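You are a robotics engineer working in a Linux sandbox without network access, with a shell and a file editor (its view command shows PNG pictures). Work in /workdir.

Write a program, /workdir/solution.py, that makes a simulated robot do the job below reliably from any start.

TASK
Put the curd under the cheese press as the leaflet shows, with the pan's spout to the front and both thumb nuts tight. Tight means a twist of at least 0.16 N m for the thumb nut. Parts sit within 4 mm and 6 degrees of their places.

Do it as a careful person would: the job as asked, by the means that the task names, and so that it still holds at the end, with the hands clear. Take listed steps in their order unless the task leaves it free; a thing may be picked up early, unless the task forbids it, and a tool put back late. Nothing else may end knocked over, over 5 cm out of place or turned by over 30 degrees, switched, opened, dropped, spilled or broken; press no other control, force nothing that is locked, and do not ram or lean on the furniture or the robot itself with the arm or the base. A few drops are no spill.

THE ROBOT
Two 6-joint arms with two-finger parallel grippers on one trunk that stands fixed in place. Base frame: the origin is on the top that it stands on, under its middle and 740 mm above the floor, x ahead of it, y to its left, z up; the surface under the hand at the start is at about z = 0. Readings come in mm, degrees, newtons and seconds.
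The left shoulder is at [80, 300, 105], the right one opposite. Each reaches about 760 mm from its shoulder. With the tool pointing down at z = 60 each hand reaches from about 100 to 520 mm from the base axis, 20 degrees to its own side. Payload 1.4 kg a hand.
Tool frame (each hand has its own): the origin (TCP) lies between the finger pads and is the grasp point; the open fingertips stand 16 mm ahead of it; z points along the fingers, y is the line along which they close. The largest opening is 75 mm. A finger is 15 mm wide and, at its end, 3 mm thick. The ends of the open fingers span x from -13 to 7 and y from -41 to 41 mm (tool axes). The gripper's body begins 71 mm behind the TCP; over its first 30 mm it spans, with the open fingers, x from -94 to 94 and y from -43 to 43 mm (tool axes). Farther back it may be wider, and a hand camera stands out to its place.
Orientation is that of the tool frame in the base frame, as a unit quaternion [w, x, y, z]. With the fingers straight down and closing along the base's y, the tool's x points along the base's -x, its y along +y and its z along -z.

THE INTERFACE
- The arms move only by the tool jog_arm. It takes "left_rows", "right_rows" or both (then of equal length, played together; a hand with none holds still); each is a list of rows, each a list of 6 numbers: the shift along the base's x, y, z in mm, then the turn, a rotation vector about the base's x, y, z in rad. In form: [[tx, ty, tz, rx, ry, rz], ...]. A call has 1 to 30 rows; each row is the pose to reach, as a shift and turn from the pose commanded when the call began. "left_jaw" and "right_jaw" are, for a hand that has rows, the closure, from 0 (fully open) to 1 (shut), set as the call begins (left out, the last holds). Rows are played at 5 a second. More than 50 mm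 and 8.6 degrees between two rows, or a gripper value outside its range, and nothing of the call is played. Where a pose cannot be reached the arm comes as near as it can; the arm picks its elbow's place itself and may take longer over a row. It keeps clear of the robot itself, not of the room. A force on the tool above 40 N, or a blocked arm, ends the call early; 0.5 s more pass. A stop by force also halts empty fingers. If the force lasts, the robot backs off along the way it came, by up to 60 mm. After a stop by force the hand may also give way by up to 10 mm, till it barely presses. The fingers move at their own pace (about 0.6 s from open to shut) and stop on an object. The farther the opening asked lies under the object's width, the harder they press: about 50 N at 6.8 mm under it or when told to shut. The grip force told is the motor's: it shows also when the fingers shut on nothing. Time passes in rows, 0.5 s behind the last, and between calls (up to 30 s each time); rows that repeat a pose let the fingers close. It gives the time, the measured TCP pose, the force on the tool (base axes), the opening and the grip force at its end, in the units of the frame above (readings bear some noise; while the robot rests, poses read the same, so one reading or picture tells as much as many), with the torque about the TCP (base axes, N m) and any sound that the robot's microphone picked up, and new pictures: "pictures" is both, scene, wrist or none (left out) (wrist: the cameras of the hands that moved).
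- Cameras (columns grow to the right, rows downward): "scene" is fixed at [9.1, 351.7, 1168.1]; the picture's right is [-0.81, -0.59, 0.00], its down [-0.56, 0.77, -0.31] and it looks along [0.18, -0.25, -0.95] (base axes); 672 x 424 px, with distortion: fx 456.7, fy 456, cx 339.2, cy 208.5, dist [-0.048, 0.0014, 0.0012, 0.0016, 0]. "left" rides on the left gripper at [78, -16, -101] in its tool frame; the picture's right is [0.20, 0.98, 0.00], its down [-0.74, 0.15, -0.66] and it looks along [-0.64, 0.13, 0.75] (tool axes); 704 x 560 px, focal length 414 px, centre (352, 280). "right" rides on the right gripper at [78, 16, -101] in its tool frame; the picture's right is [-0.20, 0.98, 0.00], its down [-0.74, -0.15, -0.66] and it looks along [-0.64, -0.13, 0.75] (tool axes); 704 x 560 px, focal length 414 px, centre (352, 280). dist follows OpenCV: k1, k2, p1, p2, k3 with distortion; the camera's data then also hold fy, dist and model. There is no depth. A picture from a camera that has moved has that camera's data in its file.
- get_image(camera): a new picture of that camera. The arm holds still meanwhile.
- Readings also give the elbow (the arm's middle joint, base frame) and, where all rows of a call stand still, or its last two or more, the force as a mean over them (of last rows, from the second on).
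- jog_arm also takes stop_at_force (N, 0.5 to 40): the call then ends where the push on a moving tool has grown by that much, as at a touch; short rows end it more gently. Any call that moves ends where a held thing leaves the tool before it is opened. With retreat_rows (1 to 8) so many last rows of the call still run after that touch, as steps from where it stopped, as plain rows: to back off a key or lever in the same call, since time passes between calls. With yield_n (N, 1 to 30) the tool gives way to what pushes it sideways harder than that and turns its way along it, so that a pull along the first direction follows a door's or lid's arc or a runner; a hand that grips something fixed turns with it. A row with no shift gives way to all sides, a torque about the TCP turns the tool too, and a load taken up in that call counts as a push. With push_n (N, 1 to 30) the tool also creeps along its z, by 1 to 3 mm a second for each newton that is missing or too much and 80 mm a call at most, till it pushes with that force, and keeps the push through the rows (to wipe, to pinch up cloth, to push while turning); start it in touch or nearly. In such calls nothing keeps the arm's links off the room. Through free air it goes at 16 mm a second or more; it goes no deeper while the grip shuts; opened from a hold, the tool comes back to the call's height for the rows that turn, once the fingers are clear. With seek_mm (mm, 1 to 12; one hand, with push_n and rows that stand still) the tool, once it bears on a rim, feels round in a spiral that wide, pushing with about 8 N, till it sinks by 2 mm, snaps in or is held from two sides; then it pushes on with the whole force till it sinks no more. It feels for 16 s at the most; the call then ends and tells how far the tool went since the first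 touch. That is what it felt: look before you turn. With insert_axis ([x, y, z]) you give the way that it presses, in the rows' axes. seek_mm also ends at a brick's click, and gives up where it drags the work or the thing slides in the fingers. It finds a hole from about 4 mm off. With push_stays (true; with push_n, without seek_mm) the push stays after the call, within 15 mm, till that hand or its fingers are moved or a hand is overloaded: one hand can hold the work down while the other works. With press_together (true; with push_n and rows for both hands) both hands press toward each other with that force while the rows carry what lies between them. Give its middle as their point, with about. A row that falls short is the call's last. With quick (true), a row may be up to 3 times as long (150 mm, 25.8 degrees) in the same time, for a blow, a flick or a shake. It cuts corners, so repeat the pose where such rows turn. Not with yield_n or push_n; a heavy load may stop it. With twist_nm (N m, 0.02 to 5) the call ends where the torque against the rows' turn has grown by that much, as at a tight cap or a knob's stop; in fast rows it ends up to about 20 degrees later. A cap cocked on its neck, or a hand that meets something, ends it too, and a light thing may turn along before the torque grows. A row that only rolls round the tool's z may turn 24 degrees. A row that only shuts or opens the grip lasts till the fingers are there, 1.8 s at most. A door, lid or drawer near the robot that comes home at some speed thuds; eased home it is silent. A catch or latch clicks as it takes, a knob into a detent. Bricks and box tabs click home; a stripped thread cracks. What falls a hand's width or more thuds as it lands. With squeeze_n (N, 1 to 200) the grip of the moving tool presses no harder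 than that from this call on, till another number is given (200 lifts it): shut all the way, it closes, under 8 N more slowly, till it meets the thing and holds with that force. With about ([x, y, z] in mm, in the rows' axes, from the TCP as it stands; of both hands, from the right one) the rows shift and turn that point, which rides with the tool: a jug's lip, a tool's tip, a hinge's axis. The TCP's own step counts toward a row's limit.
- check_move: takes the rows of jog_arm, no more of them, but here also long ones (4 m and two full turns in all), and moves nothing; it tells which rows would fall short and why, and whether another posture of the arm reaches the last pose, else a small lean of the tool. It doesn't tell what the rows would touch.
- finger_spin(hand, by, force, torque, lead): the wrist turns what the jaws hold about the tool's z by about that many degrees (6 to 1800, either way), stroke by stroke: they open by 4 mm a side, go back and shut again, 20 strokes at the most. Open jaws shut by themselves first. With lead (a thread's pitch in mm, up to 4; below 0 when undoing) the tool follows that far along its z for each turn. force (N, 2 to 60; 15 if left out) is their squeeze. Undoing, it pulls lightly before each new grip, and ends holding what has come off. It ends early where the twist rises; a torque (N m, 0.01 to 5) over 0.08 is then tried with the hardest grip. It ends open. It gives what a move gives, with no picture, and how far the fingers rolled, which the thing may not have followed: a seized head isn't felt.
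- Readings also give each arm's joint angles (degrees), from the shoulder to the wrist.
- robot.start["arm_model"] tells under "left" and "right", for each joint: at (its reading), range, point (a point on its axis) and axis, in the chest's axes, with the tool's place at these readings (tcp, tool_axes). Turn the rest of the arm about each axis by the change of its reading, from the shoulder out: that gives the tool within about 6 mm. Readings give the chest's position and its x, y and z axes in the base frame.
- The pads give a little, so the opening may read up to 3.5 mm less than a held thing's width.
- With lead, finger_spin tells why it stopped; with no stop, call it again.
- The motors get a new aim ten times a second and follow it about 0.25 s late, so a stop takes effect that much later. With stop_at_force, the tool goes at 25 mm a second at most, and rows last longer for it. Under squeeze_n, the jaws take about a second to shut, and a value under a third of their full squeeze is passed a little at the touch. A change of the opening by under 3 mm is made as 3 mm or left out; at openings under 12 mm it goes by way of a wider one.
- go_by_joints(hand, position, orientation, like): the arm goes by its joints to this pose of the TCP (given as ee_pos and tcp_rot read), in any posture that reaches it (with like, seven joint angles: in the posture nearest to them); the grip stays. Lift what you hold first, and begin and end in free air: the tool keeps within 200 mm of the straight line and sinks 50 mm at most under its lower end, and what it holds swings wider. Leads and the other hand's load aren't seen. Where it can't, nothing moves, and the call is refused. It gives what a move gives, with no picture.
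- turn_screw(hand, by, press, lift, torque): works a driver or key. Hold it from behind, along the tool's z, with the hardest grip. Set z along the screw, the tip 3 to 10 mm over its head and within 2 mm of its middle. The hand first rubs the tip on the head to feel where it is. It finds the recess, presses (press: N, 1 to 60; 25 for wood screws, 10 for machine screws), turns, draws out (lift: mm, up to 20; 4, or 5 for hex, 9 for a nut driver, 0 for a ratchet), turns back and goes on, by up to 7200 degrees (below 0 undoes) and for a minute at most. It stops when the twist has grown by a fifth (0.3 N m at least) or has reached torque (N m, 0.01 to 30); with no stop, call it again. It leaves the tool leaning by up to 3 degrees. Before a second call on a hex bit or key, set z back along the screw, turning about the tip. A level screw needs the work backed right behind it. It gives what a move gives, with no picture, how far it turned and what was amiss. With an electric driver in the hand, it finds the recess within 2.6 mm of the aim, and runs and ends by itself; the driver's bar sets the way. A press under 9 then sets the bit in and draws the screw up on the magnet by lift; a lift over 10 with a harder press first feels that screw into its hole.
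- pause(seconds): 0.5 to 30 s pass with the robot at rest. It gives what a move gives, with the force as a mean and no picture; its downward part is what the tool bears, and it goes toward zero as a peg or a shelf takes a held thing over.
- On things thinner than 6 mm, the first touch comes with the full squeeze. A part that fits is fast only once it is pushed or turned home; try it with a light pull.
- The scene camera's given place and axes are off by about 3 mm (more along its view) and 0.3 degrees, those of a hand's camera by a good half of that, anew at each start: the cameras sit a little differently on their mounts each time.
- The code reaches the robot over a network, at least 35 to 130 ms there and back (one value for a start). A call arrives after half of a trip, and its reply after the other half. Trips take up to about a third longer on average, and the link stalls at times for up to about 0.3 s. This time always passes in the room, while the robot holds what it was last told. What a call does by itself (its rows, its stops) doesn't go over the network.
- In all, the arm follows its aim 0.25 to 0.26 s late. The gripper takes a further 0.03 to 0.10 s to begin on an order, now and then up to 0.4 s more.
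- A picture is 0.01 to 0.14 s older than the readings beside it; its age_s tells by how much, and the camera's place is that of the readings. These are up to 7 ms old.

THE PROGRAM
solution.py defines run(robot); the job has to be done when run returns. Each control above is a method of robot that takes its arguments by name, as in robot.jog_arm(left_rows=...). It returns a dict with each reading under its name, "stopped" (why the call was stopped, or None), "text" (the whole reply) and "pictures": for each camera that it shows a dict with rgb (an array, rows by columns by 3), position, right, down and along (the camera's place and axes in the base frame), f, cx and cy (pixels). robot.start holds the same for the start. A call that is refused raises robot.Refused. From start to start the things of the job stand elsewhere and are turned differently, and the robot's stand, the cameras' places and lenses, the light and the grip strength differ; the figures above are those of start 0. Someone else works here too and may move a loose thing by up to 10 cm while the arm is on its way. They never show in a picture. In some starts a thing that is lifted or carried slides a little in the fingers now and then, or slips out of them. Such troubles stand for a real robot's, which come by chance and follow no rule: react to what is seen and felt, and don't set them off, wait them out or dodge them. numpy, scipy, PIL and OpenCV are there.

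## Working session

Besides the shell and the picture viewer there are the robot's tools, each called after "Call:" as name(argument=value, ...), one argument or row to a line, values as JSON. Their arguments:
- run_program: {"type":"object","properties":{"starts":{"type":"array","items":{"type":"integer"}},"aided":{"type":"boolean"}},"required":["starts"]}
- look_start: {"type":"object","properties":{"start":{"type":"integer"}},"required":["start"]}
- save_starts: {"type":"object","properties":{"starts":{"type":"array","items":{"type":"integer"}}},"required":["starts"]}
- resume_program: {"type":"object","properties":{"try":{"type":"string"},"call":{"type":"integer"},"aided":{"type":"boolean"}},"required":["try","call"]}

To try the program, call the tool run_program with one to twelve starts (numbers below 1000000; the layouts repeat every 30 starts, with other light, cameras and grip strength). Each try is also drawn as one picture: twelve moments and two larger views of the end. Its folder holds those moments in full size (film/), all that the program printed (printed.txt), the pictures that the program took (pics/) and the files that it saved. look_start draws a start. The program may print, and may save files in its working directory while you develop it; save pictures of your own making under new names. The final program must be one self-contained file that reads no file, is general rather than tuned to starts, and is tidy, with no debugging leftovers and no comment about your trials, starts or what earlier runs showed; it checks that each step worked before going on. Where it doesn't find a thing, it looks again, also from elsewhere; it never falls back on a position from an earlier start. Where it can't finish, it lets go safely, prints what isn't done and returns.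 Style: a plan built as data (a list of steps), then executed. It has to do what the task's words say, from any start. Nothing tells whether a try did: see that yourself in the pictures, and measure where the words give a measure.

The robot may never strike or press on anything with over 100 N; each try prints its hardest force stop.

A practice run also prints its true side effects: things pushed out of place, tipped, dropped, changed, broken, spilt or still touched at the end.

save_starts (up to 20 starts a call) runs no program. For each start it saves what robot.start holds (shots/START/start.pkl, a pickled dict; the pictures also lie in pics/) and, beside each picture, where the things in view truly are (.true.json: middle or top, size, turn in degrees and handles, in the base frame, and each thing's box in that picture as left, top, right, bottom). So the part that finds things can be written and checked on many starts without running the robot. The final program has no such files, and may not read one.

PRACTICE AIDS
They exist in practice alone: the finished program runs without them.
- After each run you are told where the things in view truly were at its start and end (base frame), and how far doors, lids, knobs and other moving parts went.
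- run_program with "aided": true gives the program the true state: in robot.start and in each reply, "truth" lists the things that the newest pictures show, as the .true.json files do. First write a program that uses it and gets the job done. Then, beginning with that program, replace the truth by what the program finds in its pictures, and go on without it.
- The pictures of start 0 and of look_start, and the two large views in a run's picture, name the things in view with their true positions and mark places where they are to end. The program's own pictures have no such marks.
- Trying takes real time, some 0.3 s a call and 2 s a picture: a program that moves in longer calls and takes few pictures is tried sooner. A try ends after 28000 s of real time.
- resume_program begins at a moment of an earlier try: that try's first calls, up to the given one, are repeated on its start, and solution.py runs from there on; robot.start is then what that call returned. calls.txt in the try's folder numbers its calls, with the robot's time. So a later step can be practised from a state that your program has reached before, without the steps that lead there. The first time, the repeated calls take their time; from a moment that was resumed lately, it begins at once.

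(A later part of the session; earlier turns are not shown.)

```bash
cd /workdir/dev; cat src/d_vision.py src/e_find.py
```

```text
# ---------------------------------------------------------------- pictures

# The fingers in the left camera's picture, turned half round: x, y when open, x, y when shut.
FINGER_OUTLINES = np.array([
    [[235, 326, 344, 347], [245, 325, 354, 346], [255, 301, 362, 322], [269, 108, 376, 115], [269, 0, 376, 0],
     [42, 0, 125, 0], [42, 56, 222, 66], [94, 150, 244, 177], [202, 273, 317, 293]],
    [[465, 367, 346, 347], [475, 367, 356, 347], [524, 316, 375, 295], [691, 199, 469, 177], [720, 160, 480, 136],
     [642, 45, 552, 132], [642, 0, 600, 0], [522, 0, 352, 0], [522, 77, 352, 110]]], float)
HAND_PICTURE, HAND_FOCAL = (560, 704), 413.5
CHANNELS = np.array([[1 / 3, 1 / 3, 1 / 3], [1, 0, -1], [-0.5, 1, -0.5]], np.float32)
DIRECTIONS, SPRING_BLUR = 8, 2.2


def free_of_fingers(side, opening):
    rows, columns = HAND_PICTURE
    mask = np.zeros(HAND_PICTURE, np.uint8)
    share = opening / MAX_OPENING
    for finger in FINGER_OUTLINES:
        corners = [columns - 1, rows - 1] - (finger[:, :2] * share + finger[:, 2:] * (1 - share))
        cv2.fillPoly(mask, [corners.round().astype(np.int32)], 1)
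    mask[rows - 125:] = 1
    return cv2.dilate(mask, np.ones((15, 15), np.uint8))[:, ::side] == 0


def sample(image, pixels):
    flat = pixels.reshape(-1, 2).astype(np.float32)
    grid = np.vstack([flat, np.zeros((-len(flat) % 1024, 2), np.float32)]).reshape(-1, 1024, 2)
    values = cv2.remap(image, grid, None, cv2.INTER_LINEAR, borderMode=cv2.BORDER_REPLICATE)
    return values.reshape(-1, *image.shape[2:])[:len(flat)].reshape(pixels.shape[:-1] + image.shape[2:])


def look_up(image, pixels, *layer):
    u = (pixels[..., 0] + 0.5).astype(int).clip(0, image.shape[1] - 1)
    v = (pixels[..., 1] + 0.5).astype(int).clip(0, image.shape[0] - 1)
    return image[(v, u, *layer)]


class View:
    """A picture, the camera that took it and the robot's parts that may be in the way."""

    def __init__(self, picture, arm, blockers, q=None):
        self.rgb, self.arm, self.blockers = picture["rgb"], arm, blockers
        self.focal = np.array([picture["f"], picture.get("fy", picture["f"])])
        self.centre = np.array([picture["cx"], picture["cy"]]) - 0.5
        self.distortion = picture.get("dist")
        self.free = np.zeros(self.rgb.shape[:2], bool)
        self.free[3:-3, 3:-3] = True
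        self.fixed = np.c_[picture["right"], picture["down"], picture["along"], picture["position"]]
        self.fixed = twist(untwist(np.vstack([self.fixed, [0, 0, 0, 1]])))
        if arm:
            self.q = arm.q if q is None else q
            self.free &= free_of_fingers(arm.side, arm.opening)
        self.responses = {}

    @property
    def camera(self):
        return self.arm.tool_at(self.q) @ self.arm.lens(self.arm.error) if self.arm else self.fixed

    @cached_property
    def colours(self):
        """Brightness and two colour differences."""
        return cv2.GaussianBlur(self.rgb.astype(np.float32), (0, 0), 0.8) @ CHANNELS.T

    @cached_property
    def level(self):
        return cv2.GaussianBlur(self.colours[..., 0], (0, 0), 6) + 25

    @cached_property
    def busy(self):
        """Bright where the picture is full of fine detail, as on a coil spring."""
        gx, gy = (cv2.Sobel(self.colours[..., 0], cv2.CV_32F, *d) / 8 for d in ((1, 0), (0, 1)))
        detail = (np.hypot(gx, gy) / self.level / 0.045 - 0.55).clip(0, 1)
        disc = cv2.getStructuringElement(cv2.MORPH_ELLIPSE, (7, 7))
        blobs = cv2.morphologyEx(cv2.morphologyEx(detail, cv2.MORPH_CLOSE, disc), cv2.MORPH_OPEN, disc)
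        return (cv2.GaussianBlur(cv2.erode(blobs, np.ones((3, 3))), (0, 0), 1) * self.level / 2)[..., None]

    def pixels(self, points):
        """Where points, given in the camera's frame, show."""
        p = points[..., :2] / np.maximum(points[..., 2:], 1)
        if self.distortion is not None:
            k1, k2, p1, p2, k3 = self.distortion
            x, y = p[..., 0], p[..., 1]
            r = np.minimum(x * x + y * y, 2)
            gain = 1 + r * (k1 + r * (k2 + r * k3))
            p = np.stack([x * gain + 2 * p1 * x * y + p2 * (r + 2 * x * x),
                          y * gain + 2 * p2 * x * y + p1 * (r + 2 * y * y)], -1)
        return p * self.focal + self.centre

    def project(self, points):
        return self.pixels(moved(inv(self.camera), points))

    def sees(self, points, things):
        """Which points of the base frame are in the picture and not behind anything."""
        eye = self.camera[:3, 3]
        seen = look_up(self.free, self.project(points)) & ~ball_hits(self.blockers, eye, points)
        for thing in things:
            back = inv(thing.world)
            near = seen & ball_hits(np.r_[thing.world[:3, 3], thing.size][None], eye, points + 4 * (points - eye))
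            if near.any():
                seen[near] = ~thing.hides(moved(back, eye[None])[0], moved(back, points[near]))
        return seen

    def edges_of(self, thing, things=(), spacing=3.5):
        """The thing's visible edge points, with their pixels and their normals in the picture."""
        relative = inv(self.camera) @ thing.world
        step = spacing * max(norm(relative[:3, 3]) - thing.size / 2, 80) / self.focal[0]
        points, tangents = thing.outline(inv(relative)[:3, 3], step)
        seen = self.sees(moved(thing.world, points), [t for t in things if t is not thing])
        points, tangents = points[seen], tangents[seen]
        pixels = self.pixels(moved(relative, points))
        along = unit(self.pixels(moved(relative, points + 0.2 * tangents)) - pixels)
        return points, pixels, along[:, ::-1] * [1, -1]

    def crossings(self, thing, pixels, normals, reach):
        """Offsets and strengths of the picture's edges along each normal."""
        offsets = np.arange(-reach - 1, reach + 1.01, 0.5)
        line = pixels[:, None] + normals[:, None] * offsets[:, None]
        sideways = (normals[:, ::-1] * [1, -1])[:, None]
        image = self.busy if thing.kind == "spring" else self.colours
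        profile = sum(sample(image, line + sideways * s) for s in (-1.2, 0, 1.2)) / 3
        slope = norm(profile[:, 2:] - profile[:, :-2], axis=-1) / look_up(self.level, pixels)[:, None]
        a, b, c = slope[:, :-2], slope[:, 1:-1], slope[:, 2:]
        peak = (b >= a) & (b > c) & (b > 0.02) & look_up(self.free, line[:, 2:-2])
        return offsets[2:-2] + 0.25 * (a - c) / np.minimum(a - 2 * b + c, -1e-6), np.where(peak, b, 0)

    def response(self, tolerance, busy):
        """For each direction, how much of an edge there is within `tolerance` pixels."""
        if (tolerance, busy) not in self.responses:
            gx, gy = (np.atleast_3d(cv2.Sobel(self.busy if busy else self.colours, cv2.CV_32F, *d)) / 8
                      for d in ((1, 0), (0, 1)))
            xx, yy, xy = (cv2.GaussianBlur((a * b).sum(2), (0, 0), 0.8) for a, b in ((gx, gx), (gy, gy), (gx, gy)))
            contrast = np.hypot(xx - yy, 2 * xy) + 1e-6
            strength = (np.sqrt(contrast) / self.level / 0.06 - 0.25).clip(0, 1) * self.free
            disc = cv2.getStructuringElement(cv2.MORPH_ELLIPSE, (2 * (tolerance // 2) + 1,) * 2)
            layers = []
            for angle in np.arange(DIRECTIONS, dtype=np.float32) * 2 * np.pi / DIRECTIONS:
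                agreement = 0.5 + ((xx - yy) * np.cos(angle) / 2 + xy * np.sin(angle)) / contrast
                layers.append(cv2.dilate(strength * cv2.pow(agreement, 6), disc))
            self.responses[tolerance, busy] = cv2.GaussianBlur(np.dstack(layers), (0, 0), tolerance / 2)
        return self.responses[tolerance, busy]

    def match(self, pixels, normals, tolerance, busy):
        """Mean edge response of outlines; the part that is out of sight counts as a poor match."""
        layer = np.round(np.arctan2(normals[..., 1], normals[..., 0]) / np.pi * DIRECTIONS).astype(int)
        values = look_up(self.response(tolerance, busy), pixels, layer % DIRECTIONS)
        return np.where(look_up(self.free, pixels), values, 0.2).mean(-1)


def search(views, things, frame, covariance, around=(), count=5000):
    """The motion of `frame`, within its covariance, that brings the things' outlines onto the most edges."""
    outlines = []
    for view in views:
        edges = [(thing, *view.edges_of(thing, around, 5)) for thing in things]
        points = np.vstack([moved(inv(frame) @ thing.world, points) for thing, points, _, _ in edges])
        keep = RNG.permutation(len(points))[:200 // len(views) + 20]
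        if len(keep) >= 8:
            outlines.append((view, inv(view.camera) @ frame, points[keep], np.vstack([e[3] for e in edges])[keep]))
    if not outlines:
        return np.eye(4)
    root, busy = np.linalg.cholesky(covariance), things[0].kind == "spring"
    slopes = np.vstack([pixel_slopes(*outline) for outline in outlines]) @ root
    draws = RNG.normal(size=(count, 6)) * 1.3
    for tolerance in (8, 4, 2):
        motions = twist(draws @ root.T)
        score = np.mean([view.match(view.pixels(moved(relative @ motions, points)), normals, tolerance, busy)
                         for view, relative, points, normals in outlines], axis=0) - 0.002 * (draws ** 2).sum(1)
        best = draws[np.argsort(-score)[:30]]
        scatter = inv(np.eye(6) * 4 + slopes.T @ slopes / len(slopes) / (0.35 * tolerance) ** 2 * 3)
        draws = np.repeat(best, 70, axis=0) + RNG.multivariate_normal(np.zeros(6), scatter, 2100)
    return twist(root @ best[0])


def pixel_slopes(view, relative, points, normals):
    """How far edge points move along their normals for each way that their thing can move."""
    probes = view.pixels(moved(relative @ twist(np.vstack([np.zeros(6), 1e-5 * np.eye(6)])), points))
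    return ((probes[1:] - probes[0]) * normals).sum(-1).T / 1e-5


def fit(views, loose, known=(), around=(), reaches=(6, 4, 3, 2)):
    """Adjust things and arms so that the things' outlines lie on the pictures' edges.

    `loose` maps each thing or arm that may be adjusted to its covariance and to the pose that it
    is expected at. The `known` things are outlined as well; those `around` only hide others.
    Returns the share of each thing's outline that found an edge, and each adjusted pose's covariance.
    """
    def get(item):
        return item.fix if isinstance(item, Arm) else item.pose

    def put(item, pose):
        setattr(item, "fix" if isinstance(item, Arm) else "pose", pose)

    blocks = {item: slice(6 * k, 6 * k + 6) for k, item in enumerate(loose)}
    things = list(dict.fromkeys([t for t in loose if isinstance(t, Thing)] + list(known)))
    prior = np.zeros((6 * len(loose),) * 2)
    for item, (covariance, _) in loose.items():
        prior[blocks[item], blocks[item]] = inv(covariance)
    for reach in reaches:
        rows = []
        for view in views:
            for thing in things:
                points, pixels, normals = view.edges_of(thing, {*things, *around})
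                if len(points) < 4:
                    continue
                slopes = pixel_slopes(view, inv(view.camera) @ thing.world, points, normals)
                jacobian = np.zeros((len(points), len(prior)))
                if thing in loose:
                    jacobian[:, blocks[thing]] += slopes
                for arm, sign in ((thing.holder, 1), (view.arm, -1)):
                    if arm in loose:
                        tool = arm.tool_at(view.q) if arm is view.arm else arm.tool
                        jacobian[:, blocks[arm]] += sign * slopes @ carry_over(inv(thing.world) @ tool)
                offsets, strengths = view.crossings(thing, pixels, normals, reach)
                blur = SPRING_BLUR if thing.kind == "spring" else 1
                rows.append((jacobian / blur, offsets / blur, strengths, [thing] * len(points)))
        if not rows:
            return {thing: 0.0 for thing in things}, {item: c for item, (c, _) in loose.items()}
        jacobian, offsets, strengths, owners = (np.concatenate(column) for column in zip(*rows))
        drift = np.concatenate([untwist(inv(expected) @ get(item)) for item, (_, expected) in loose.items()])
        x, every = np.zeros(len(prior)), np.arange(len(jacobian))
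        for width in np.linspace(reach / 2 + 0.5, 0.8, 6):
            nearness = 1 / (1 + ((offsets - (jacobian @ x)[:, None]) / width) ** 2)
            merit = (strengths / 0.12).clip(0, 1) * nearness
            pick = merit.argmax(1)
            weight = (merit * nearness)[every, pick]
            information = jacobian.T @ (jacobian * weight[:, None]) * 0.3 + prior
            x = np.linalg.solve(information, jacobian.T @ (weight * offsets[every, pick]) * 0.3 - prior @ drift)
        for item, block in blocks.items():
            put(item, get(item) @ twist(x[block]))
    found = ((abs(offsets - (jacobian @ x)[:, None]) < 1.2) & (strengths > 0.035)).any(1)
    shares = {thing: found[owners == thing].sum() / max((owners == thing).sum(), 25) for thing in things}
    posterior = inv(information)
    return shares, {item: posterior[block, block] for item, block in blocks.items()}


# ---------------------------------------------------------------- finding the things

MAP_STEP = 2.0
MAP_POINTS = np.dstack(np.meshgrid(np.arange(-20, 720, MAP_STEP), np.arange(-670, 670, MAP_STEP), indexing="ij"))
Mark = namedtuple("Mark", "height half colour tolerance yaws")
# How things look from above: the height and half size of their main outline, their colour
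# against the table's (brightness, red over blue, green) and the turns to try, in degrees.
MARKS = {
    "press": Mark(DECK, (72, 125), (0.4, 0.7, 0.07), (0.45, 0.25, 0.1), range(-88, 92, 4)),
    "leaflet": Mark(0, (14, 210), (0.65, 0.12, 0), (0.3, 0.15, 0.07), range(-45, 48, 3)),
    "mould": Mark(MOULD_RIM, (44,), (0.5, 0.25, 0.05), (0.3, 0.2, 0.1), (0,)),
    "bar": Mark(BAR_HEIGHT, (15, 115), (-0.1, 0.8, -0.03), (0.35, 0.25, 0.08), range(-90, 90, 3)),
    "follower": Mark(12, (41,), (0.3, 0.65, 0.06), (0.4, 0.22, 0.08), (0,)),
    "pan": Mark(20, (57, 63), (0.2, 0.04, 0), (0.6, 0.14, 0.06), range(-90, 90, 4)),
    "nut": Mark(NUT_HEIGHT, (15,), (-0.1, 1.15, 0.3), (0.5, 0.45, 0.16), (0,)),
    "spring": Mark(SPRING_HEIGHT / 2, (10,), (0, 0.03, 0), (2, 0.14, 0.07), (0,)),
}


def open_ground(view, things):
    """The pixels that show neither the robot nor any of these things."""
    mask = view.free.astype(np.uint8)
    back = inv(view.camera)
    around = np.array([(np.cos(a), np.sin(a), z) for a in np.arange(0, 6.2, 0.52) for z in (-0.4, 0.4)])
    clouds = [moved(back, ball[None, :3]) + ball[3] * around for ball in view.blockers]
    clouds += [moved(back @ thing.world, solid.fill(30)) for thing in things for solid in thing.solids]
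    for cloud in clouds:
        cloud = cloud[cloud[:, 2] > 20]
        if len(cloud):
            cv2.fillConvexPoly(mask, cv2.convexHull(view.pixels(cloud).astype(np.int32)), 0)
    return cv2.erode(mask, np.ones((7, 7), np.uint8))


def top_view(views, things, mark):
    """Maps of the level plane at the mark's height: cover, colour match and edges, over all views."""
    points = np.dstack([MAP_POINTS, np.full(MAP_POINTS.shape[:2], mark.height)])
    total = np.zeros(points.shape[:2] + (5,), np.float32)
    for view in views:
        local = moved(inv(view.camera), points).astype(np.float32)
        pixels = view.pixels(local).astype(np.float32)
        seen = cv2.remap(open_ground(view, things), pixels, None, cv2.INTER_NEAREST) * (local[..., 2] > 20)
        middle = seen * (abs(MAP_POINTS - [330, 0]) < [280, 560]).all(2) > 0
        if middle.sum() < 300:
            continue
        colours = cv2.remap(np.log(cv2.GaussianBlur(view.rgb, (0, 0), 0.8) + np.float32(12)) @ CHANNELS.T,
                            pixels, None, cv2.INTER_LINEAR)
        colours -= np.median(colours[middle], axis=0)
        hue = np.exp(-(((colours - np.float32(mark.colour)) / np.float32(mark.tolerance)) ** 2).sum(2) / 2)
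        gx, gy = (cv2.Sobel(colours, cv2.CV_32F, *d) / 8 for d in ((0, 1), (1, 0)))
        xx, yy, xy = ((a * b).sum(2) for a, b in ((gx, gx), (gy, gy), (gx, gy)))
        edge = (np.sqrt(xx + yy) / 0.08 - 0.2).clip(0, 1)
        gain = edge / (xx + yy + 1e-9)
        distance = norm(local, axis=2)
        sharpness = (400 / distance).clip(0, 1) ** 2 * (abs(view.camera[2, 3] - mark.height) / distance) ** 3
        weight = cv2.erode(seen, np.ones((3, 3), np.uint8)) * sharpness
        total += np.dstack([np.ones_like(hue), hue, edge, (xx - yy) * gain, 2 * xy * gain]) * weight[..., None]
    total /= total[..., :1] + 0.003
    return cv2.split(cv2.GaussianBlur(total, (0, 0), 0.8))


def candidates(views, things, kind, count=3):
    """The best places for a thing of this kind on the table: (score, pose), the best first."""
    mark = MARKS[kind]
    cover, hue, edge, edge_cos, edge_sin = top_view(views, things, mark)
    size = int((norm(mark.half) + 30) / MAP_STEP)
    grid = np.dstack(np.mgrid[-size:size + 1, -size:size + 1]) * MAP_STEP

    def mean(image, kernel, signs=1.0):
        return cv2.filter2D(image, -1, np.float32(kernel * signs / kernel.sum()), borderType=cv2.BORDER_CONSTANT)

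    best, best_yaw = np.full(hue.shape, -1.0), np.zeros(hue.shape)
    for yaw in np.array(mark.yaws) * DEG:
        local = grid @ turn(2, yaw)[:2, :2]
        if len(mark.half) == 1:
            outside, normal = norm(local, axis=2) - mark.half[0], np.arctan2(grid[..., 1], grid[..., 0])
        else:
            beyond = abs(local) - mark.half
            outside, normal = beyond.max(2), yaw + beyond.argmax(2) * np.pi / 2
        rim, face, ring = np.exp(-(outside / 2) ** 2), outside < -1, (outside > 6) & (outside < 22)
        if kind == "leaflet":
            rim, ring = rim * (local[..., 0] < 0), ring & (local[..., 0] < 0)
        if kind == "spring":
            score = mean(edge * hue, face) - 1.5 * mean(edge + 0.4 * (1 - hue), ring)
        else:
            lines = mean(edge_cos, rim, np.cos(2 * normal)) + mean(edge_sin, rim, np.sin(2 * normal))
            colour = mean(hue, face) - (0 if kind == "pan" else 0.5 * mean(hue, ring))
            score = np.sqrt(colour.clip(0) * (lines + (-0.1 if kind == "pan" else 0.15)).clip(0))
        best_yaw[score > best] = yaw
        best = np.maximum(best, score)
    found = []
    for _ in range(count):
        at = np.unravel_index(best.argmax(), best.shape)
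        pose = upright([*MAP_POINTS[at], 0, best_yaw[at]])
        if kind == "leaflet":
            pose = pose @ shift(82)
        found.append((best[at], pose))
        best[norm(MAP_POINTS - MAP_POINTS[at], axis=2) < 1.5 * max(mark.half) + 10] = -1
    return found


# ---------------------------------------------------------------- calibration

ARM_NOISE = spread(0.45, 0.1)
TCP_DOUBT = 4.0


class Calibration:
    """The press's place and both arms' errors, from the hand cameras' sightings of the press."""

    def __init__(self, arms, press):
        self.arms, self.press, self.sightings = arms, press, {arm: [] for arm in arms}
        self.start = np.r_[state_of(press.pose), ERROR_MEAN, ERROR_MEAN]
        self.spread = np.r_[12, 12, 1, 2.5 * DEG, ERROR_SPREAD, ERROR_SPREAD]
        self.x, self.covariance = np.zeros(len(self.start)), None
        self.update()

    def unpack(self, x):
        values = self.start + x * self.spread
        return upright(values[:4]), dict(zip(self.arms, np.split(values[4:], 2)))

    def misses(self, x, arm, joints, cameras):
        """From the modelled tool to the one that each camera pose, in the press's frame, implies."""
        press, errors = self.unpack(x)
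        return untwist(inv(arm.model(joints, errors[arm])) @ press @ cameras @ inv(arm.lens(errors[arm])))

    def doubt(self, arm, q):
        """Covariance of the tool's pose against the press, at these joint angles."""
        camera = inv(self.press.pose) @ arm.model(q, arm.error) @ arm.lens(arm.error)
        probes = self.x + 1e-4 * np.vstack([0 * self.x, np.eye(len(self.x))])
        misses = np.array([self.misses(x, arm, q, camera) for x in probes])
        slopes = (misses[1:] - misses[0]).T / 1e-4
        return slopes @ self.covariance @ slopes.T + ARM_NOISE

    def sight(self, view, things=()):
        """Measure the press in a picture and learn from it. Returns whether it was seen well."""
        arm, press = view.arm, self.press
        arm.fix = np.eye(4)
        doubt = self.doubt(arm, view.q)
        arm.fix = inv(search([view], [press], arm.tool_at(view.q), doubt, things))
        shares, covariances = fit([view], {arm: (9 * doubt, np.eye(4))}, [press], things)
        camera, arm.fix = inv(press.pose) @ view.camera, np.eye(4)
        if shares[press] < 0.62:
            return False
        self.sightings[arm].append((view.q, camera, inv(np.linalg.cholesky(covariances[arm] + ARM_NOISE))))
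        self.update()
        return True

    def update(self):
        groups = {arm: [np.array(column) for column in zip(*rows)] for arm, rows in self.sightings.items() if rows}

        def residuals(x, trust):
            errors = self.unpack(x)[1]
            terms = [x] + [(arm.model(WORKING_POSTURE, errors[arm]) - arm.chain(WORKING_POSTURE)[4])[:3, 3]
                           / TCP_DOUBT for arm in self.arms]
            for arm, (joints, cameras, whiten) in groups.items():
                rows = np.einsum("nij,nj->ni", whiten, self.misses(x, arm, joints, cameras))
                terms.append((rows / (1 + (rows ** 2).sum(1, keepdims=True) / trust) ** 0.35).ravel())
            return np.concatenate(terms)

        for trust in (1e4, 20):
            result = least_squares(residuals, self.x, args=(trust,), ftol=1e-2, max_nfev=12)
            self.x = result.x
        self.covariance = inv(result.jac.T @ result.jac)
        self.press.pose, errors = self.unpack(self.x)
        for arm in self.arms:
            arm.error = errors[arm]
```

```bash
cd /workdir/dev; cat src/f_cell.py src/g_watch.py
```

```text
# ---------------------------------------------------------------- moving and looking

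ROW_MM, ROW_TURN, MAX_ROWS = 40.0, 7.5 * DEG, 30
TRAVEL_GAP, MAX_TRIM = 20.0, np.repeat([12, 2 * DEG], 3)
BOUNDS = np.array([760, 740])
REST = np.array([-35, -20, 85, 84, 55, 100]) * DEG


def joint_line(a, b, step=15.0):
    return np.linspace(a, b, int(joint_distance(a, b) / step) + 2)


def eased(poses, pace):
    """Rows of poses along a path, starting and ending gently, cut into calls."""
    steps = step_between(poses[:-1], poses[1:])
    cost = np.maximum(norm(steps[:, :3], axis=1) / ROW_MM, norm(steps[:, 3:], axis=1) / ROW_TURN) / pace
    along = np.r_[0, np.cumsum(cost + 1e-6)]
    bounds = np.linspace(0, along[-1], int(along[-1] / (MAX_ROWS - 7)) + 2)
    for first, last in zip(bounds, bounds[1:]):
        speeds = np.r_[0.4, np.ones(int(last - first)), 0.6, 0.25, 0.08] if last - first > 0.3 else np.ones(1)
        marks = np.interp(first + (last - first) * np.cumsum(speeds) / speeds.sum(), along, np.arange(len(along)))
        index = np.minimum(marks.astype(int), len(steps) - 1)
        rows = [stepped(poses[i], steps[i] * (mark - i)) for i, mark in zip(index, marks)]
        yield np.array(rows + rows[-1:])


class Cell:
    """The robot and the things around it: safe moves and pictures."""

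    def __init__(self, robot):
        self.robot, self.first_pictures = robot, robot.start["pictures"]
        self.arms = [Arm(hand) for hand in SIDES]
        self.things = []
        for arm in self.arms:
            arm.read(robot.start)
            arm.aim = arm.reading

    def other(self, arm):
        return self.arms[arm is self.arms[0]]

    def call(self, control, **arguments):
        try:
            reply = getattr(self.robot, control)(**arguments)
        except self.robot.Refused as refusal:
            raise Trouble(f"a move was refused: {refusal}") from refusal
        for arm in self.arms:
            arm.read(reply)
        return reply

    def play(self, arm, poses, jaw=None, **options):
        """Play rows of read poses. Returns why the call was stopped, or None."""
        if jaw is not None:
            options[arm.hand + "_jaw"] = float(np.clip(1 - jaw / MAX_OPENING, 0, 1))
            arm.spread_to = jaw or arm.spread_to
        options[arm.hand + "_rows"] = step_between(arm.aim, poses).round(5).tolist()
        reply = self.call("jog_arm", **options)
        arm.aim = arm.reading if reply["stopped"] else poses[-1]
        if arm.load and arm.opening < arm.held_at / 2:
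            lost = arm.drop()
            print("   LOST", state_of(lost.pose), reply["text"].split("\n")[0], self.robot.n)  #dbg
            lost.pose = AWAY
            raise Trouble(f"the {lost.kind} has slipped out of the fingers")
        return reply["stopped"]

    def aims(self, arm, joints):
        if np.any(arm.room(joints) < -2 * DEG):
            raise Trouble(f"the way is out of the {arm.hand} arm's reach")
        return arm.command(joints)

    def follow(self, arm, aims, pace, **options):
        for rows in eased(np.concatenate([arm.aim[None], aims]), pace):
            stopped = self.play(arm, rows, **options)
            if stopped:
                raise Trouble(f"the {arm.hand} arm was stopped: {stopped}")

    def glide(self, arm, pose, pace=0.5, **options):
        """Move the aim straight to where it should bring the tool to a true pose."""
        self.follow(arm, self.aims(arm, arm.joints_for(pose))[None], pace, **options)

    def settle(self, arm, pose, within=0.7, tries=5):
        """Bring the tool itself to a true pose in free air, trimming the aim against joint friction."""
        self.glide(arm, pose)
        for _ in range(tries):
            miss = step_between(arm.tool, pose)
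            if norm(miss * [1, 1, 0.5, 40, 40, 60]) < within:
                break
            arm.trim = (arm.trim + 0.7 * miss).clip(-MAX_TRIM, MAX_TRIM)
            self.glide(arm, pose)

    def jaw(self, arm, opening, **options):
        self.play(arm, np.array([arm.aim] * 4), jaw=opening, **options)

    def look(self, arm=None):
        """A new picture from a hand's camera, or else from the scene camera."""
        name = arm.hand if arm else "scene"
        picture = self.robot.get_image(camera=name)["pictures"][name]
        return View(picture, arm, self.blockers(arm))

    def blockers(self, arm):
        covers = [a.cover() for a in self.arms if a is not arm]
        return np.vstack(covers + [FIXTURE_BALLS] + (arm.balls(arm.q, arm.opening)[3:] if arm else []))

    def clearance(self, arm, joints, opening=None, skip=(), tips=0):
        """For each row of joint angles, the least gap between the arm, with its load, and the rest.

        With `tips`, the load is left out and the finger tips count as that much farther away.
        """
        hand, wrist, fore, upper = arm.balls(joints, arm.opening if opening is None else opening)
        hand[:, :TIP_BALLS, 3] -= tips
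        if arm.load and not tips:
            points = moved(arm.tool_at(joints) @ arm.load.pose, arm.load.body)
            hand = np.concatenate([hand, np.pad(points, ((0, 0), (0, 0), (0, 1)))], 1)
        outer = np.concatenate([hand, wrist, fore], 1)
        every = np.concatenate([outer, upper], 1)
        gaps = [(every[..., 2] - every[..., 3]).min(1), (BOUNDS - abs(every[..., :2])).min((1, 2)),
                ball_gap(outer, FIXTURE_BALLS), ball_gap(hand, upper) + 6, ball_gap(every, self.other(arm).cover()) - 10]
        gaps += [(thing.distance(outer[..., :3]) - outer[..., 3]).min(1)
                 for thing in self.things if thing is not arm.load and thing not in skip]
        return np.min(gaps, axis=0)

    def route(self, arm, goal, lean):
        """Corners of a path of joint angles that keeps clear and tips the load by no more than `lean`."""
        ends = np.array([arm.q, goal])
        end_gaps = self.clearance(arm, ends) - 3

        def lack(joints, gap):
            need = (end_gaps + 0.1 * joint_distance(joints[:, None], ends)).min(1).clip(None, gap)
            lacking = need - self.clearance(arm, joints)
            if arm.load:
                leans = np.arccos((arm.tool_at(joints) @ arm.load.pose)[:, 2, 2].clip(-1, 1))
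                lacking = np.maximum(lacking, 100 * (leans - lean))
            return lacking

        if lack(joint_line(*ends), TRAVEL_GAP).max() <= 0:
            return ends
        for scatter, gap in ((0.7, TRAVEL_GAP), (1.3, TRAVEL_GAP), (0.7, 14), (1.3, 14), (2.0, 10), (0.8, 8)):
            nodes = self.waypoints(arm, ends, scatter)
            nodes = np.vstack([ends, nodes[lack(nodes, gap) <= 0]])
            lengths = joint_distance(nodes[:, None], nodes) + 1e-6
            costs = lengths + 30 + lengths ** 2 / 2000
            for _ in range(100):
                totals, before = dijkstra(costs, indices=1, return_predecessors=True)
                if np.isinf(totals[0]):
                    break
                path = [0]
                while path[-1] != 1:
                    path.append(before[path[-1]])
                lines = [joint_line(nodes[a], nodes[b]) for a, b in zip(path, path[1:])]
                lacks = np.split(lack(np.vstack(lines), gap), np.cumsum([len(line) for line in lines]))
                if np.concatenate(lacks).max() <= 0:
                    return nodes[path]
                for line, lacking in zip(lines, lacks):
                    if lacking.max() > 0:
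                        away = joint_distance(nodes, line[lacking.argmax()]) ** 2
                        along = ((away[:, None] - away + lengths ** 2) / (2 * lengths)).clip(0, lengths)
                        passing = away[:, None] - along * (away[:, None] - away + lengths ** 2) / lengths + along ** 2
                        costs[passing < (5 + 1.5 * lacking.max()) ** 2] = np.inf
        raise Trouble(f"no clear way for the {arm.hand} arm")

    @staticmethod
    def waypoints(arm, ends, scatter, count=200):
        """Postures straight away from both ends, and others about the way between them, mostly higher."""
        tools = arm.tool_at(ends)[:, None]
        exits = [shift(x, 0, z) @ tools for x in (-150, -100, -50, 0, 70, 140) for z in (0, 30, 70, 120) if x or z]
        exits = arm.joints_for(np.concatenate(exits + [tools @ shift(z=-np.array([40, 90]))], 1)).reshape(-1, 6)
        joints = ends[0] + (ends[1] - ends[0]) * RNG.uniform(-0.3, 1.3, (6 * count, 1)).clip(0, 1)
        noise = RNG.normal(size=joints.shape) * scatter * RNG.uniform(0.2, 1, (len(joints), 1))
        if arm.load:
            poses = arm.tool_at(joints) @ arm.load.pose
            places = poses[:, :3, 3] + noise[:, :3] * [80, 80, 60] + [0, 0, 50]
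            poses = upright(np.c_[places, np.arctan2(poses[:, 1, 0], poses[:, 0, 0]) + noise[:, 3] * 0.5])
            joints = arm.joints_for(poses @ inv(arm.load.pose))
        else:
            joints = joints + (noise * [20, 15, 15, 20, 15, 25] + [0, -12, 0, 0, 0, 0]) * DEG
        joints = np.vstack([exits, joints])
        joints[:, 3] = joints[:, 3].clip(None, JOINT_RANGE[3, 1] - 3 * DEG)
        return joints[arm.room(joints) > 2 * DEG][:len(exits) + count]

    def travel(self, arm, goal, jaw=None, lean=20 * DEG):
        """Go through free air to these joint angles, the slower the less room there is."""
        corners = self.route(arm, goal, lean)
        arm.fix, arm.trim = np.eye(4), np.zeros(6)
        if not arm.load:
            arm.aim = arm.reading
        for a, b in zip(corners, corners[1:]):
            line = joint_line(a, b)
            pace = np.clip(self.clearance(arm, line).min() / 40, 0.3, 0.7 if arm.load else 1.0)
            self.follow(arm, self.aims(arm, line[1:]), pace, jaw=jaw)

    def park(self, arm):
        if joint_distance(arm.q, REST) > 40:
            self.travel(arm, REST)


# ---------------------------------------------------------------- knowing where things are

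RAISED = np.array([0, -10, 75, 75, 90, 0]) * DEG
OVERHEAD = np.array([(swing, -20, 85, 84, 55, 100) for swing in (-75, -47, -19, 9, 37)]) * DEG
SLANTED = np.array([(48, -20, 86, 85, 90, 0), (80, -25, 95, 84, 125, -90)]) * DEG
ELSEWHERE = np.array([14, 25, -15, -10, 0, 0]) * DEG
LOOSE_KINDS = ("mould", "bar", "follower", "pan", "nut", "nut", "spring", "spring")
GOOD_SCORE = 0.4
ON_TABLE = spread((5, 5, 0.7), (0.3, 0.3, 2.5))
VIEW_DOUBT, MOUNTED_DOUBT = spread(0.8, 0.1), spread((0.6, 0.6, 0.3), 0.25)


class Watcher(Cell):
    """Finds and measures the things."""

    def __init__(self, robot):
        super().__init__(robot)
        self.press = self.calibration = None

    def sweep(self, postures):
        views = []
        for arm in self.arms:
            self.park(self.other(arm))
            for posture in postures:
                self.travel(arm, posture, jaw=None if arm.load else 0)
                views.append(self.look(arm))
            self.park(arm)
        return views + [self.look()]

    def survey(self):
        """Look the table over from above, calibrate the arms on the press and find every part."""
        for arm in self.arms:
            self.travel(arm, RAISED, jaw=0)
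        views = self.sweep(np.vstack([OVERHEAD, SLANTED]))
        score, pose = candidates(views, [], "press")[0]
        if score < 0.3:
            raise Trouble("the press was not found")
        self.press = Thing("press", pose)
        self.calibration = Calibration(self.arms, self.press)
        slab = moved(pose, self.press.solids[0].fill(20))
        shown = {view: view.sees(slab, []).mean() for view in views if view.arm}
        for view in sorted(shown, key=shown.get, reverse=True):
            if shown[view] > 0.4:
                self.calibration.sight(view)
        if min(map(len, self.calibration.sightings.values())) < 2:
            raise Trouble("the press was not seen well enough")
        self.things = [self.press] + [Thing(kind, AWAY) for kind in ("leaflet",) + LOOSE_KINDS]
        self.locate(self.things[1:], views)

    def rescan(self, postures=OVERHEAD):
        """Find anew whatever is not mounted."""
        if self.things:
            self.locate([t for t in self.things[2:] if not t.place and t.world[2, 3] < 10], self.sweep(postures))

    def locate(self, things, views):
        """Find these things on the table; those that do not show are AWAY."""
        for thing in things:
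            thing.pose = AWAY
        for thing in things:
            for score, pose in candidates(views, [t for t in self.things if t.pose is not AWAY], thing.kind):
                fits = []
                for thing.pose in pose @ turn(2, np.arange(4 if thing.kind == "pan" else 1) * np.pi / 2):
                    shares, _ = fit([v for v in views if v.arm], {thing: (ON_TABLE, thing.pose)}, [], self.things)
                    fits.append((shares[thing], thing.pose))
                share, thing.pose = max(fits, key=lambda pair: pair[0])
                if len(fits) > 1: print("      turns", np.array([f[0] for f in fits]))  #dbg
                print("   found", thing.kind, round(float(score), 2), round(share, 2), state_of(thing.pose))  #dbg
                if score > GOOD_SCORE:
                    break
                thing.pose = AWAY

    def loose(self, kind):
        """The parts of a kind that wait to be mounted."""
        for postures in (None, np.vstack([SLANTED, OVERHEAD + ELSEWHERE])):
            if postures is not None:
                self.rescan(postures)
            parts = [t for t in self.things if t.kind == kind and not t.place and t.pose is not AWAY]
            if parts:
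                return parts
        raise Trouble(f"the {kind} was not found")

    def measure(self, views, thing, doubt):
        """Refine a thing's pose within a covariance. Returns the share of its outline that was found."""
        expected = thing.pose
        thing.pose = expected @ search(views, [thing], thing.world, doubt, self.things)
        return fit(views, {thing: (doubt, expected)}, [], self.things)[0][thing]

    def measure_at_press(self, views, thing, doubt):
        """The same, with the hands' poses measured against the press and what is mounted on it."""
        fixed = [self.press] + [t for t in self.things if t.place and t is not thing]
        loose = {}
        for view in views:
            view.arm.fix = np.eye(4)
            loose[view.arm] = 3 * self.calibration.doubt(view.arm, view.q) + VIEW_DOUBT, np.eye(4)
            outlined = [t for t in fixed if t.kind != "spring"]
            view.arm.fix = inv(search([view], outlined, view.arm.tool_at(view.q), loose[view.arm][0], self.things))
        fit(views, loose, fixed, self.things, (4, 3))
        loose.update({t: (MOUNTED_DOUBT, t.pose) for t in fixed[1:]})
        loose[thing] = doubt, thing.pose
        thing.pose = thing.pose @ search(views, [thing], thing.world, doubt, self.things)
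        return fit(views, loose, [self.press], self.things, (4, 3, 2))[0]

    def viewpoint(self, arm, thing, points, keep_out=None, across=None, distance=(150, 340)):
        """Joint angles from which the arm's camera sees these points of a thing well."""
        count, centre = 30000, points.mean(0)
        azimuth, roll = RNG.uniform(-np.pi, np.pi, (2, count))
        dip, away = RNG.uniform(12, 70, count) * DEG, RNG.uniform(*distance, count)
        cameras = (shift(*centre) @ turn(2, azimuth) @ turn(1, np.pi / 2 + dip) @ shift(z=-away)
                   @ turn(2, roll) @ turn(0, RNG.uniform(-22, -6, count) * DEG)
                   @ turn(1, RNG.uniform(-18, 18, count) * DEG))
        joints = arm.joints_for(cameras @ inv(arm.lens(arm.error)))
        merit = -away / 400 - joint_distance(joints, arm.q) / 6000 - abs(dip - 35 * DEG) / 3
        if across is not None:
            merit += 0.7 * norm(np.cross(unit(centre - cameras[:, :3, 3]), across)[:, 2:], axis=1)
        reached = np.flatnonzero(arm.room(joints) > 4 * DEG)
        order = []
        for batch in np.array_split(reached[np.argsort(-merit[reached])], len(reached) // 150 + 1):
            if len(batch) and len(order) < 60:
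                clear = self.clearance(arm, joints[batch]) > TRAVEL_GAP + 5
                if keep_out is not None:
                    clear &= ball_gap(np.concatenate(arm.balls(joints[batch], 0), 1), keep_out) > TRAVEL_GAP + 10
                order += list(batch[clear])
        order = order[:80]
        if not order:
            return None
        picture, blockers = self.first_pictures[arm.hand], self.blockers(arm)
        rest = [t for t in self.things if t is not thing]
        shown = [View(picture, arm, blockers, joints[k]).sees(points, rest).mean() for k in order]
        return joints[order[np.argmax(merit[order] + 2 * np.array(shown))]]
```

```bash
cd /workdir/dev; cat src/h_work.py; cat x_log.py x_run.py
```

```text
# ---------------------------------------------------------------- picking up and setting down

Grip = namedtuple("Grip", "width opening squeeze weight share places")
# `share` is how much of the outline a picture has to confirm. Places are (x, y, z, yaw in degrees)
# in the part's frame; the fingers close across the yaw.
GRIPS = {
    "pan": Grip(3, 14, 200, 2.7, 0.5,
                [(x, s * 62.5, 14, yaw) for s in SIGNS for x in (-22, 0, 22) for yaw in (0, 180)]
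                + [(x, y, 14, yaw) for x, y in ((56.5, -22), (56.5, 0), (56.5, 22), (-56.5, -36), (-56.5, 36))
                   for yaw in (90, -90)]),
    "mould": Grip(3, 22, 200, 4.8, 0.6, [(0, s * 43.5, MOULD_RIM - 9, 0) for s in SIGNS]),
    "follower": Grip(42, 62, 200, 1.2, 0.6, [(0, 0, BOSS_TOP - 10, 0)]),
    "bar": Grip(30, 50, 200, 1.0, 0.65, [(0, -s * y, 11, s * 90) for s in SIGNS for y in (0, 18, 36, 50)]),
    "spring": Grip(18, 34, 15, 0.1, 0.4, [(0, 0, 19, 0)]),
    "nut": Grip(30, 46, 200, 0.4, 0.55, [(0, 0, 10, 0)]),
}
TILTS = np.array([-30, -20, -10, 0, 10, 20, 25, 30, 35, 40]) * DEG
PAD = shift(z=-10)
FAR_LOOK, NEAR_LOOK, LIFT, HOVER, BACK_OFF = 100, 35, 35, 22, 45
CLOSE_BY, IN_HAND = spread((1.5, 1.5, 0.7), (0.3, 0.3, 1)), spread(1.5, 1.5)
SLIPPED = spread((5, 1, 5), (2, 10, 2))
LEAST_EASE = -0.3
Choice = namedtuple("Choice", "merit ease arm part grasp")
NO_CHOICE = Choice(-np.inf, -5.0, None, None, None)


def symmetries(kind):
    count = 24 if kind in ROUND else 2 if kind == "bar" else 1
    return turn(2, np.arange(count) * 2 * np.pi / count)


def grasps(kind):
    """Tool poses in the part's frame."""
    places = upright(np.array(GRIPS[kind].places) * [1, 1, 1, DEG])
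    return (places[:, None] @ tool_pointing(0, TILTS) @ PAD).reshape(-1, 4, 4)


class Carrier(Watcher):
    """Picks parts up, carries them and sets them down."""

    def ease(self, arm, part, poses):
        """For each list of tool poses, how comfortably the arm takes them all: 0 is barely, 1 is well."""
        poses = np.stack(poses, -3)
        joints = arm.joints_for(poses)
        ease = ((arm.room(joints).min(-1) / DEG - 2) / 12).clip(None, 1)
        fine = ease > LEAST_EASE
        if fine.any():
            gaps = self.clearance(arm, joints[fine].reshape(-1, 6), GRIPS[part.kind].opening, [part], tips=12)
            ease[fine] = np.minimum(ease[fine], (gaps.reshape(fine.sum(), -1).min(1) - 8) / 14)
        return ease

    def pick_ease(self, arm, part, tools):
        return self.ease(arm, part, [tools @ shift(z=-back) for back in (0, NEAR_LOOK, 65, FAR_LOOK)]
                         + [shift(z=LIFT) @ tools])

    def place_ease(self, arm, part, tools, seat, entry):
        poses = [shift(z=up) @ tools for up in (0, entry / 2, entry + HOVER)] + [tools @ shift(z=-BACK_OFF)]
        if part.kind == "nut" and entry:
            poses += [seat @ shift(z=entry + 5) @ turn(2, s * 38 * DEG) @ inv(seat) @ tools for s in SIGNS]
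        return self.ease(arm, part, poses)

    def choose(self, parts, seat, entry):
        """The best arm, part and grasp for taking one of these parts to a seat."""
        choices = []
        for arm in self.arms:
            for part in parts:
                held = grasps(part.kind)
                turned = symmetries(part.kind) @ held[:, None]
                options = turned if part.kind in ROUND else held[:, None]
                picking = self.pick_ease(arm, part, part.pose @ options)
                placing = np.full((len(held), 1), -5.0)
                usable = picking.max(1) > LEAST_EASE
                placing[usable, 0] = self.place_ease(arm, part, seat @ turned[usable], seat, entry).max(1)
                ease, joints = np.minimum(picking, placing), arm.joints_for(part.pose @ options)
                comfort = (0.2 * (picking + placing) - 0.8 * held[:, None, 2, 2]
                           - 0.08 * np.nan_to_num(abs(joints[..., 5]) + 2 * abs(joints[..., 4] - np.pi / 2)))
                merit = np.where(ease > 0, ease.clip(None, 0.7) + comfort, ease - 9)
                choices += [Choice(merit[k], ease[k], arm, part, options[k]) for k in zip(*np.nonzero(ease > LEAST_EASE))]
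        choices.sort(key=lambda choice: -choice.merit)
        return next((c for c in choices if self.permitted(c.arm, c.part.pose @ c.grasp)), NO_CHOICE)

    def permitted(self, arm, tool):
        """Whether the robot, which keeps clear of its own body, lets the hand go down to a pose."""
        way = arm.joints_for(tool @ shift(z=np.linspace(-FAR_LOOK, 6, 12)))
        way = way[arm.room(way) > 0]
        if any(joint_distance(way, stall).min() < 10 for stall in arm.stalls):
            return False
        lead_in = np.linspace(arm.q, way[0], 8)[1:-1]
        rows = step_between(arm.aim, arm.chain(np.vstack([lead_in, way]))[4])
        verdict = self.robot.check_move(**{arm.hand + "_rows": rows.round(5).tolist()})["text"]
        short = [int(row) - len(lead_in) - 1 for row in re.findall(r"\d+", verdict.split("(")[0])]
        arm.stalls += [way[row] for row in short if row >= 0][:1]
        return max(short, default=-1) < 0

    def free_spots(self, part):
        """Poses on the table with room around them, the nearest to the part first."""
        spots = upright(RNG.uniform((170, -480, 0, -np.pi), (480, 480, 0, np.pi), (300, 4)))
        gaps = np.min([t.distance(moved(spots, part.body)).min(1) for t in self.things if t is not part], axis=0)
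        spots = spots[gaps > min(45, np.quantile(gaps, 0.85))]
        return spots[np.argsort(norm(spots[:, :2, 3] - part.world[:2, 3], axis=1))]

    def fetch(self, kind, seat, entry):
        """Take up a part of this kind in a grasp that suits the seat, moving it first if there is none."""
        parts = self.loose(kind)
        choice = self.choose(parts, seat, entry)
        if choice.ease < 0.12:
            self.relay(parts, seat, entry, choice.ease)
            choice = self.choose(parts, seat, entry)
        if choice is NO_CHOICE:
            raise Trouble(f"there is no way to grip the {kind}")
        self.pick(choice)
        return choice.arm

    def relay(self, parts, seat, entry, direct):
        """Move one of the parts to a spot from which it is easier to take to the seat."""
        best, first, through = max(direct + 0.1, LEAST_EASE), None, None
        for part in parts:
            for spot in self.free_spots(part)[:60:2]:
                pose, part.pose = part.pose, spot
                onward = self.choose([part], seat, entry).ease if best < 0.25 else best
                part.pose = pose
                if onward > best:
                    choice = self.choose([part], spot, 0)
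                    if min(choice.ease, onward) > best:
                        best, first, through = min(choice.ease, onward), choice, spot
        if first:
            print("   relay", round(direct, 2), round(best, 2), state_of(through))  #dbg
            self.pick(first)
            self.set_down(first.arm, [through])
            self.park(first.arm)

    def confirm(self, arm, part, doubt, within):
        """Measure a part with the hand's camera; it has to be about where it was thought to be."""
        expected = part.pose
        views = [self.look(arm)]
        share = self.measure(views, part, doubt)
        debug(self, views, "confirm")  #dbg
        print("   look", round(share, 2), untwist(inv(expected) @ part.pose) / U)  #dbg
        if share < GRIPS[part.kind].share or norm((part.pose - expected)[:3, 3]) > within:
            part.pose = expected
            raise Trouble(f"the {part.kind} is not where it was")

    def pick(self, choice):
        """Come closer look by look, grip and lift."""
        _, _, arm, part, grasp = choice
        print("   pick", part.kind, arm.hand, round(choice.ease, 2), "tilt", round(np.arccos(-grasp[2, 2]) / DEG), grasp[:3, 3], state_of(part.pose))  #dbg
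        grip = GRIPS[part.kind]
        self.travel(arm, arm.joints_for(part.pose @ grasp @ shift(z=-FAR_LOOK)), jaw=grip.opening)
        self.confirm(arm, part, ON_TABLE, 14)
        arm.way_out = arm.tool
        self.glide(arm, part.pose @ grasp @ shift(z=-NEAR_LOOK))
        self.confirm(arm, part, CLOSE_BY, 6)
        self.settle(arm, part.pose @ grasp, 1.2, 2)
        if norm(step_between(arm.tool, part.pose @ grasp)[:3]) > 7:
            arm.stalls.append(arm.q)
            raise Trouble(f"the {arm.hand} hand does not get down to the {part.kind}")
        self.confirm(arm, part, CLOSE_BY, 6)
        before = arm.tool  #dbg
        self.jaw(arm, 0, squeeze_n=grip.squeeze)
        print("   grip", arm.opening, step_between(before, part.pose @ grasp) / U, arm.force)  #dbg
        if not max(1.2, grip.width - 4.5) < arm.opening < grip.width + 2.5:
            raise Trouble(f"the grip missed the {part.kind}")
        arm.take(part, grip.weight)
        gripped = arm.tool
        self.glide(arm, shift(z=LIFT) @ gripped, 0.3)
        try:
            self.check_hold(arm)
        except Trouble:
            self.glide(arm, gripped, 0.2)
            self.release(arm)
            raise
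        arm.way_out = None

    def check_hold(self, arm):
        """Measure how the load lies in the fingers."""
        try:
            self.confirm(arm, arm.load, IN_HAND, 6)
        except Trouble:
            across = carry_over(inv(arm.load.pose))
            self.confirm(arm, arm.load, across @ SLIPPED @ across.T, 60)

    def best_turn(self, arm, seat, entry):
        """Of the seat's like poses, the one that the arm takes its load to best, and how easily."""
        seats = seat @ symmetries(arm.load.kind)
        tools = seats @ inv(arm.load.pose)
        ease = self.place_ease(arm, arm.load, tools, seat, entry)
        best = (ease - np.nan_to_num(joint_distance(arm.joints_for(tools), WORKING_POSTURE)) / 4000).argmax()
        return seats[best], ease[best]

    def steer(self, arm, places, pace):
        """Move the aim so that the load, if nothing held it, would pass these places."""
        self.follow(arm, self.aims(arm, arm.joints_for(np.array(places) @ inv(arm.load.pose))), pace)

    def set_down(self, arm, spots):
        """Stand the load on the table, at the first of these spots that the arm reaches well."""
        spot, ease = max((self.best_turn(arm, spot, 0) for spot in spots), key=lambda pair: min(pair[1], 0.2))
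        if ease < LEAST_EASE:
            raise Trouble(f"there is no room to set the {arm.load.kind} down")
        part = arm.load
        self.travel(arm, arm.joints_for(spot @ shift(z=HOVER + 8) @ inv(part.pose)))
        self.check_hold(arm)
        self.settle(arm, spot @ shift(z=8) @ inv(part.pose), 2, 2)
        self.steer(arm, [spot @ shift(z=-5)], 0.15)
        self.release(arm)
        part.pose = upright(state_of(part.pose) * [1, 1, 0, 1])

    def release(self, arm, way_out=None):
        """Let the load's weight off the arm, open the fingers and draw them back."""
        arm.bearing = -1.0
        self.glide(arm, arm.tool)
        arm.drop()
        arm.way_out = arm.tool @ shift(z=-BACK_OFF) if way_out is None else way_out
        self.back_out(arm)

    def back_out(self, arm):
        """Leave the work by the way noted, with open fingers unless they carry something."""
        way_out, arm.way_out = arm.way_out, None
        if not arm.load:
            self.jaw(arm, arm.spread_to, squeeze_n=200)
        joints = arm.joints_for(way_out).clip(*JOINT_RANGE.T)
        self.follow(arm, self.aims(arm, joints)[None], 0.25 if arm.load else 0.5)

    def free_hands(self):
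        """From whatever state: back out, stand any load on the table and go to rest."""
        for arm in sorted(self.arms, key=lambda arm: bool(arm.load or arm.way_out is not None)):
            if arm.way_out is not None:
                self.back_out(arm)
            if arm.load:
                self.set_down(arm, self.free_spots(arm.load)[:25])
            self.park(arm)

    def stand_down(self):
        """Free the hands as well as may be."""
        for _ in range(3):
            try:
                return self.free_hands()
            except Trouble as trouble:
                print(f"Trouble while freeing the hands: {trouble}.")



import pickle, time, os, sys
np.set_printoptions(precision=2,suppress=True,linewidth=200)
U=np.array([1,1,1,DEG,DEG,DEG])
class Logged:
    def __init__(s,robot):
        s._r=robot; s.start=robot.start; s.Refused=robot.Refused; s.log=[('start',{},robot.start)]; s.n=0; s.t=0
    def __getattr__(s,name):
        def f(**k):
            o=getattr(s._r,name)(**k); s.n+=1; s.t=round(o.get('time',s.t))
            s.log.append((name,k,{a:b for a,b in o.items() if a!='pictures'})); return o
        return f
    def save(s): pickle.dump(s.log,open('log.pkl','wb'))
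def draw(v,things,z=2,col=(0,0,255),occ=None):
    im=cv2.resize(v.rgb[...,::-1],None,fx=z,fy=z,interpolation=cv2.INTER_CUBIC)
    for t in things:
        for u in v.edges_of(t,things if occ is None else occ)[1]:
            cv2.circle(im,tuple(np.round(((u+.5)*z-.5)*8).astype(int)),7,col,-1,cv2.LINE_AA,3)
    return im
class _P(pickle.Pickler):
    def persistent_id(s,o):
        if isinstance(o,Logged): return ('robot',)
        if isinstance(o,type) and globals().get(o.__name__) is o and o.__module__==__name__: return ('class',o.__name__)
        if o is AWAY: return ('away',)
        for k,v in SOLIDS.items():
            if o is v: return ('solids',k)
class _U(pickle.Unpickler):
    def persistent_load(s,i): return s.robot if i[0]=='robot' else AWAY if i[0]=='away' else globals()[i[1]] if i[0]=='class' else SOLIDS[i[1]]
def dump(o,f):
    with open(f,'wb') as h: _P(h).dump(o)
def load(f,robot=None):
    u=_U(open(f,'rb')); u.robot=robot; return u.load()
def checkpoint(w,name):
    w.calls=w.robot.n; dump(w,f'ck{w.robot.n:04d}_{name}.pkl')
def debug(c,views,name=''):
    n=c.robot.n
    cv2.imwrite(f'dbg{n:04d}{name}.jpg',np.hstack([draw(v,c.things)[:880][::-1,::-1] for v in views]))
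    slim=[]
    for v in views:
        u=View.__new__(View); u.__dict__={k:x for k,x in v.__dict__.items() if k not in('colours','level','busy')}; u.responses={}; slim.append(u)
    dump((c,slim),f'views{n:04d}{name}.pkl')
def begin(robot,cls):
    robot=Logged(robot)
    if RESUME:
        w=load(RESUME,robot); robot.n=w.calls
        return w
    return cls(robot)
def tell(arm,name,place): print("     ",name,untwist(inv(place)@arm.load.world)/U,arm.force)

def run(robot):
    w=begin(robot,Builder); first=int(RESUME.split('step')[-1][:-4]) if RESUME else 0
    try:
        for step in PLAN[first:]:
            if not carry_out(w,step):
                w.stand_down(); print('NOT DONE',step.text); return
        print('ALL DONE',w.robot.t,w.robot.n,round(time.process_time()))
    finally:
        w.robot.save(); print(' '*2600)
```

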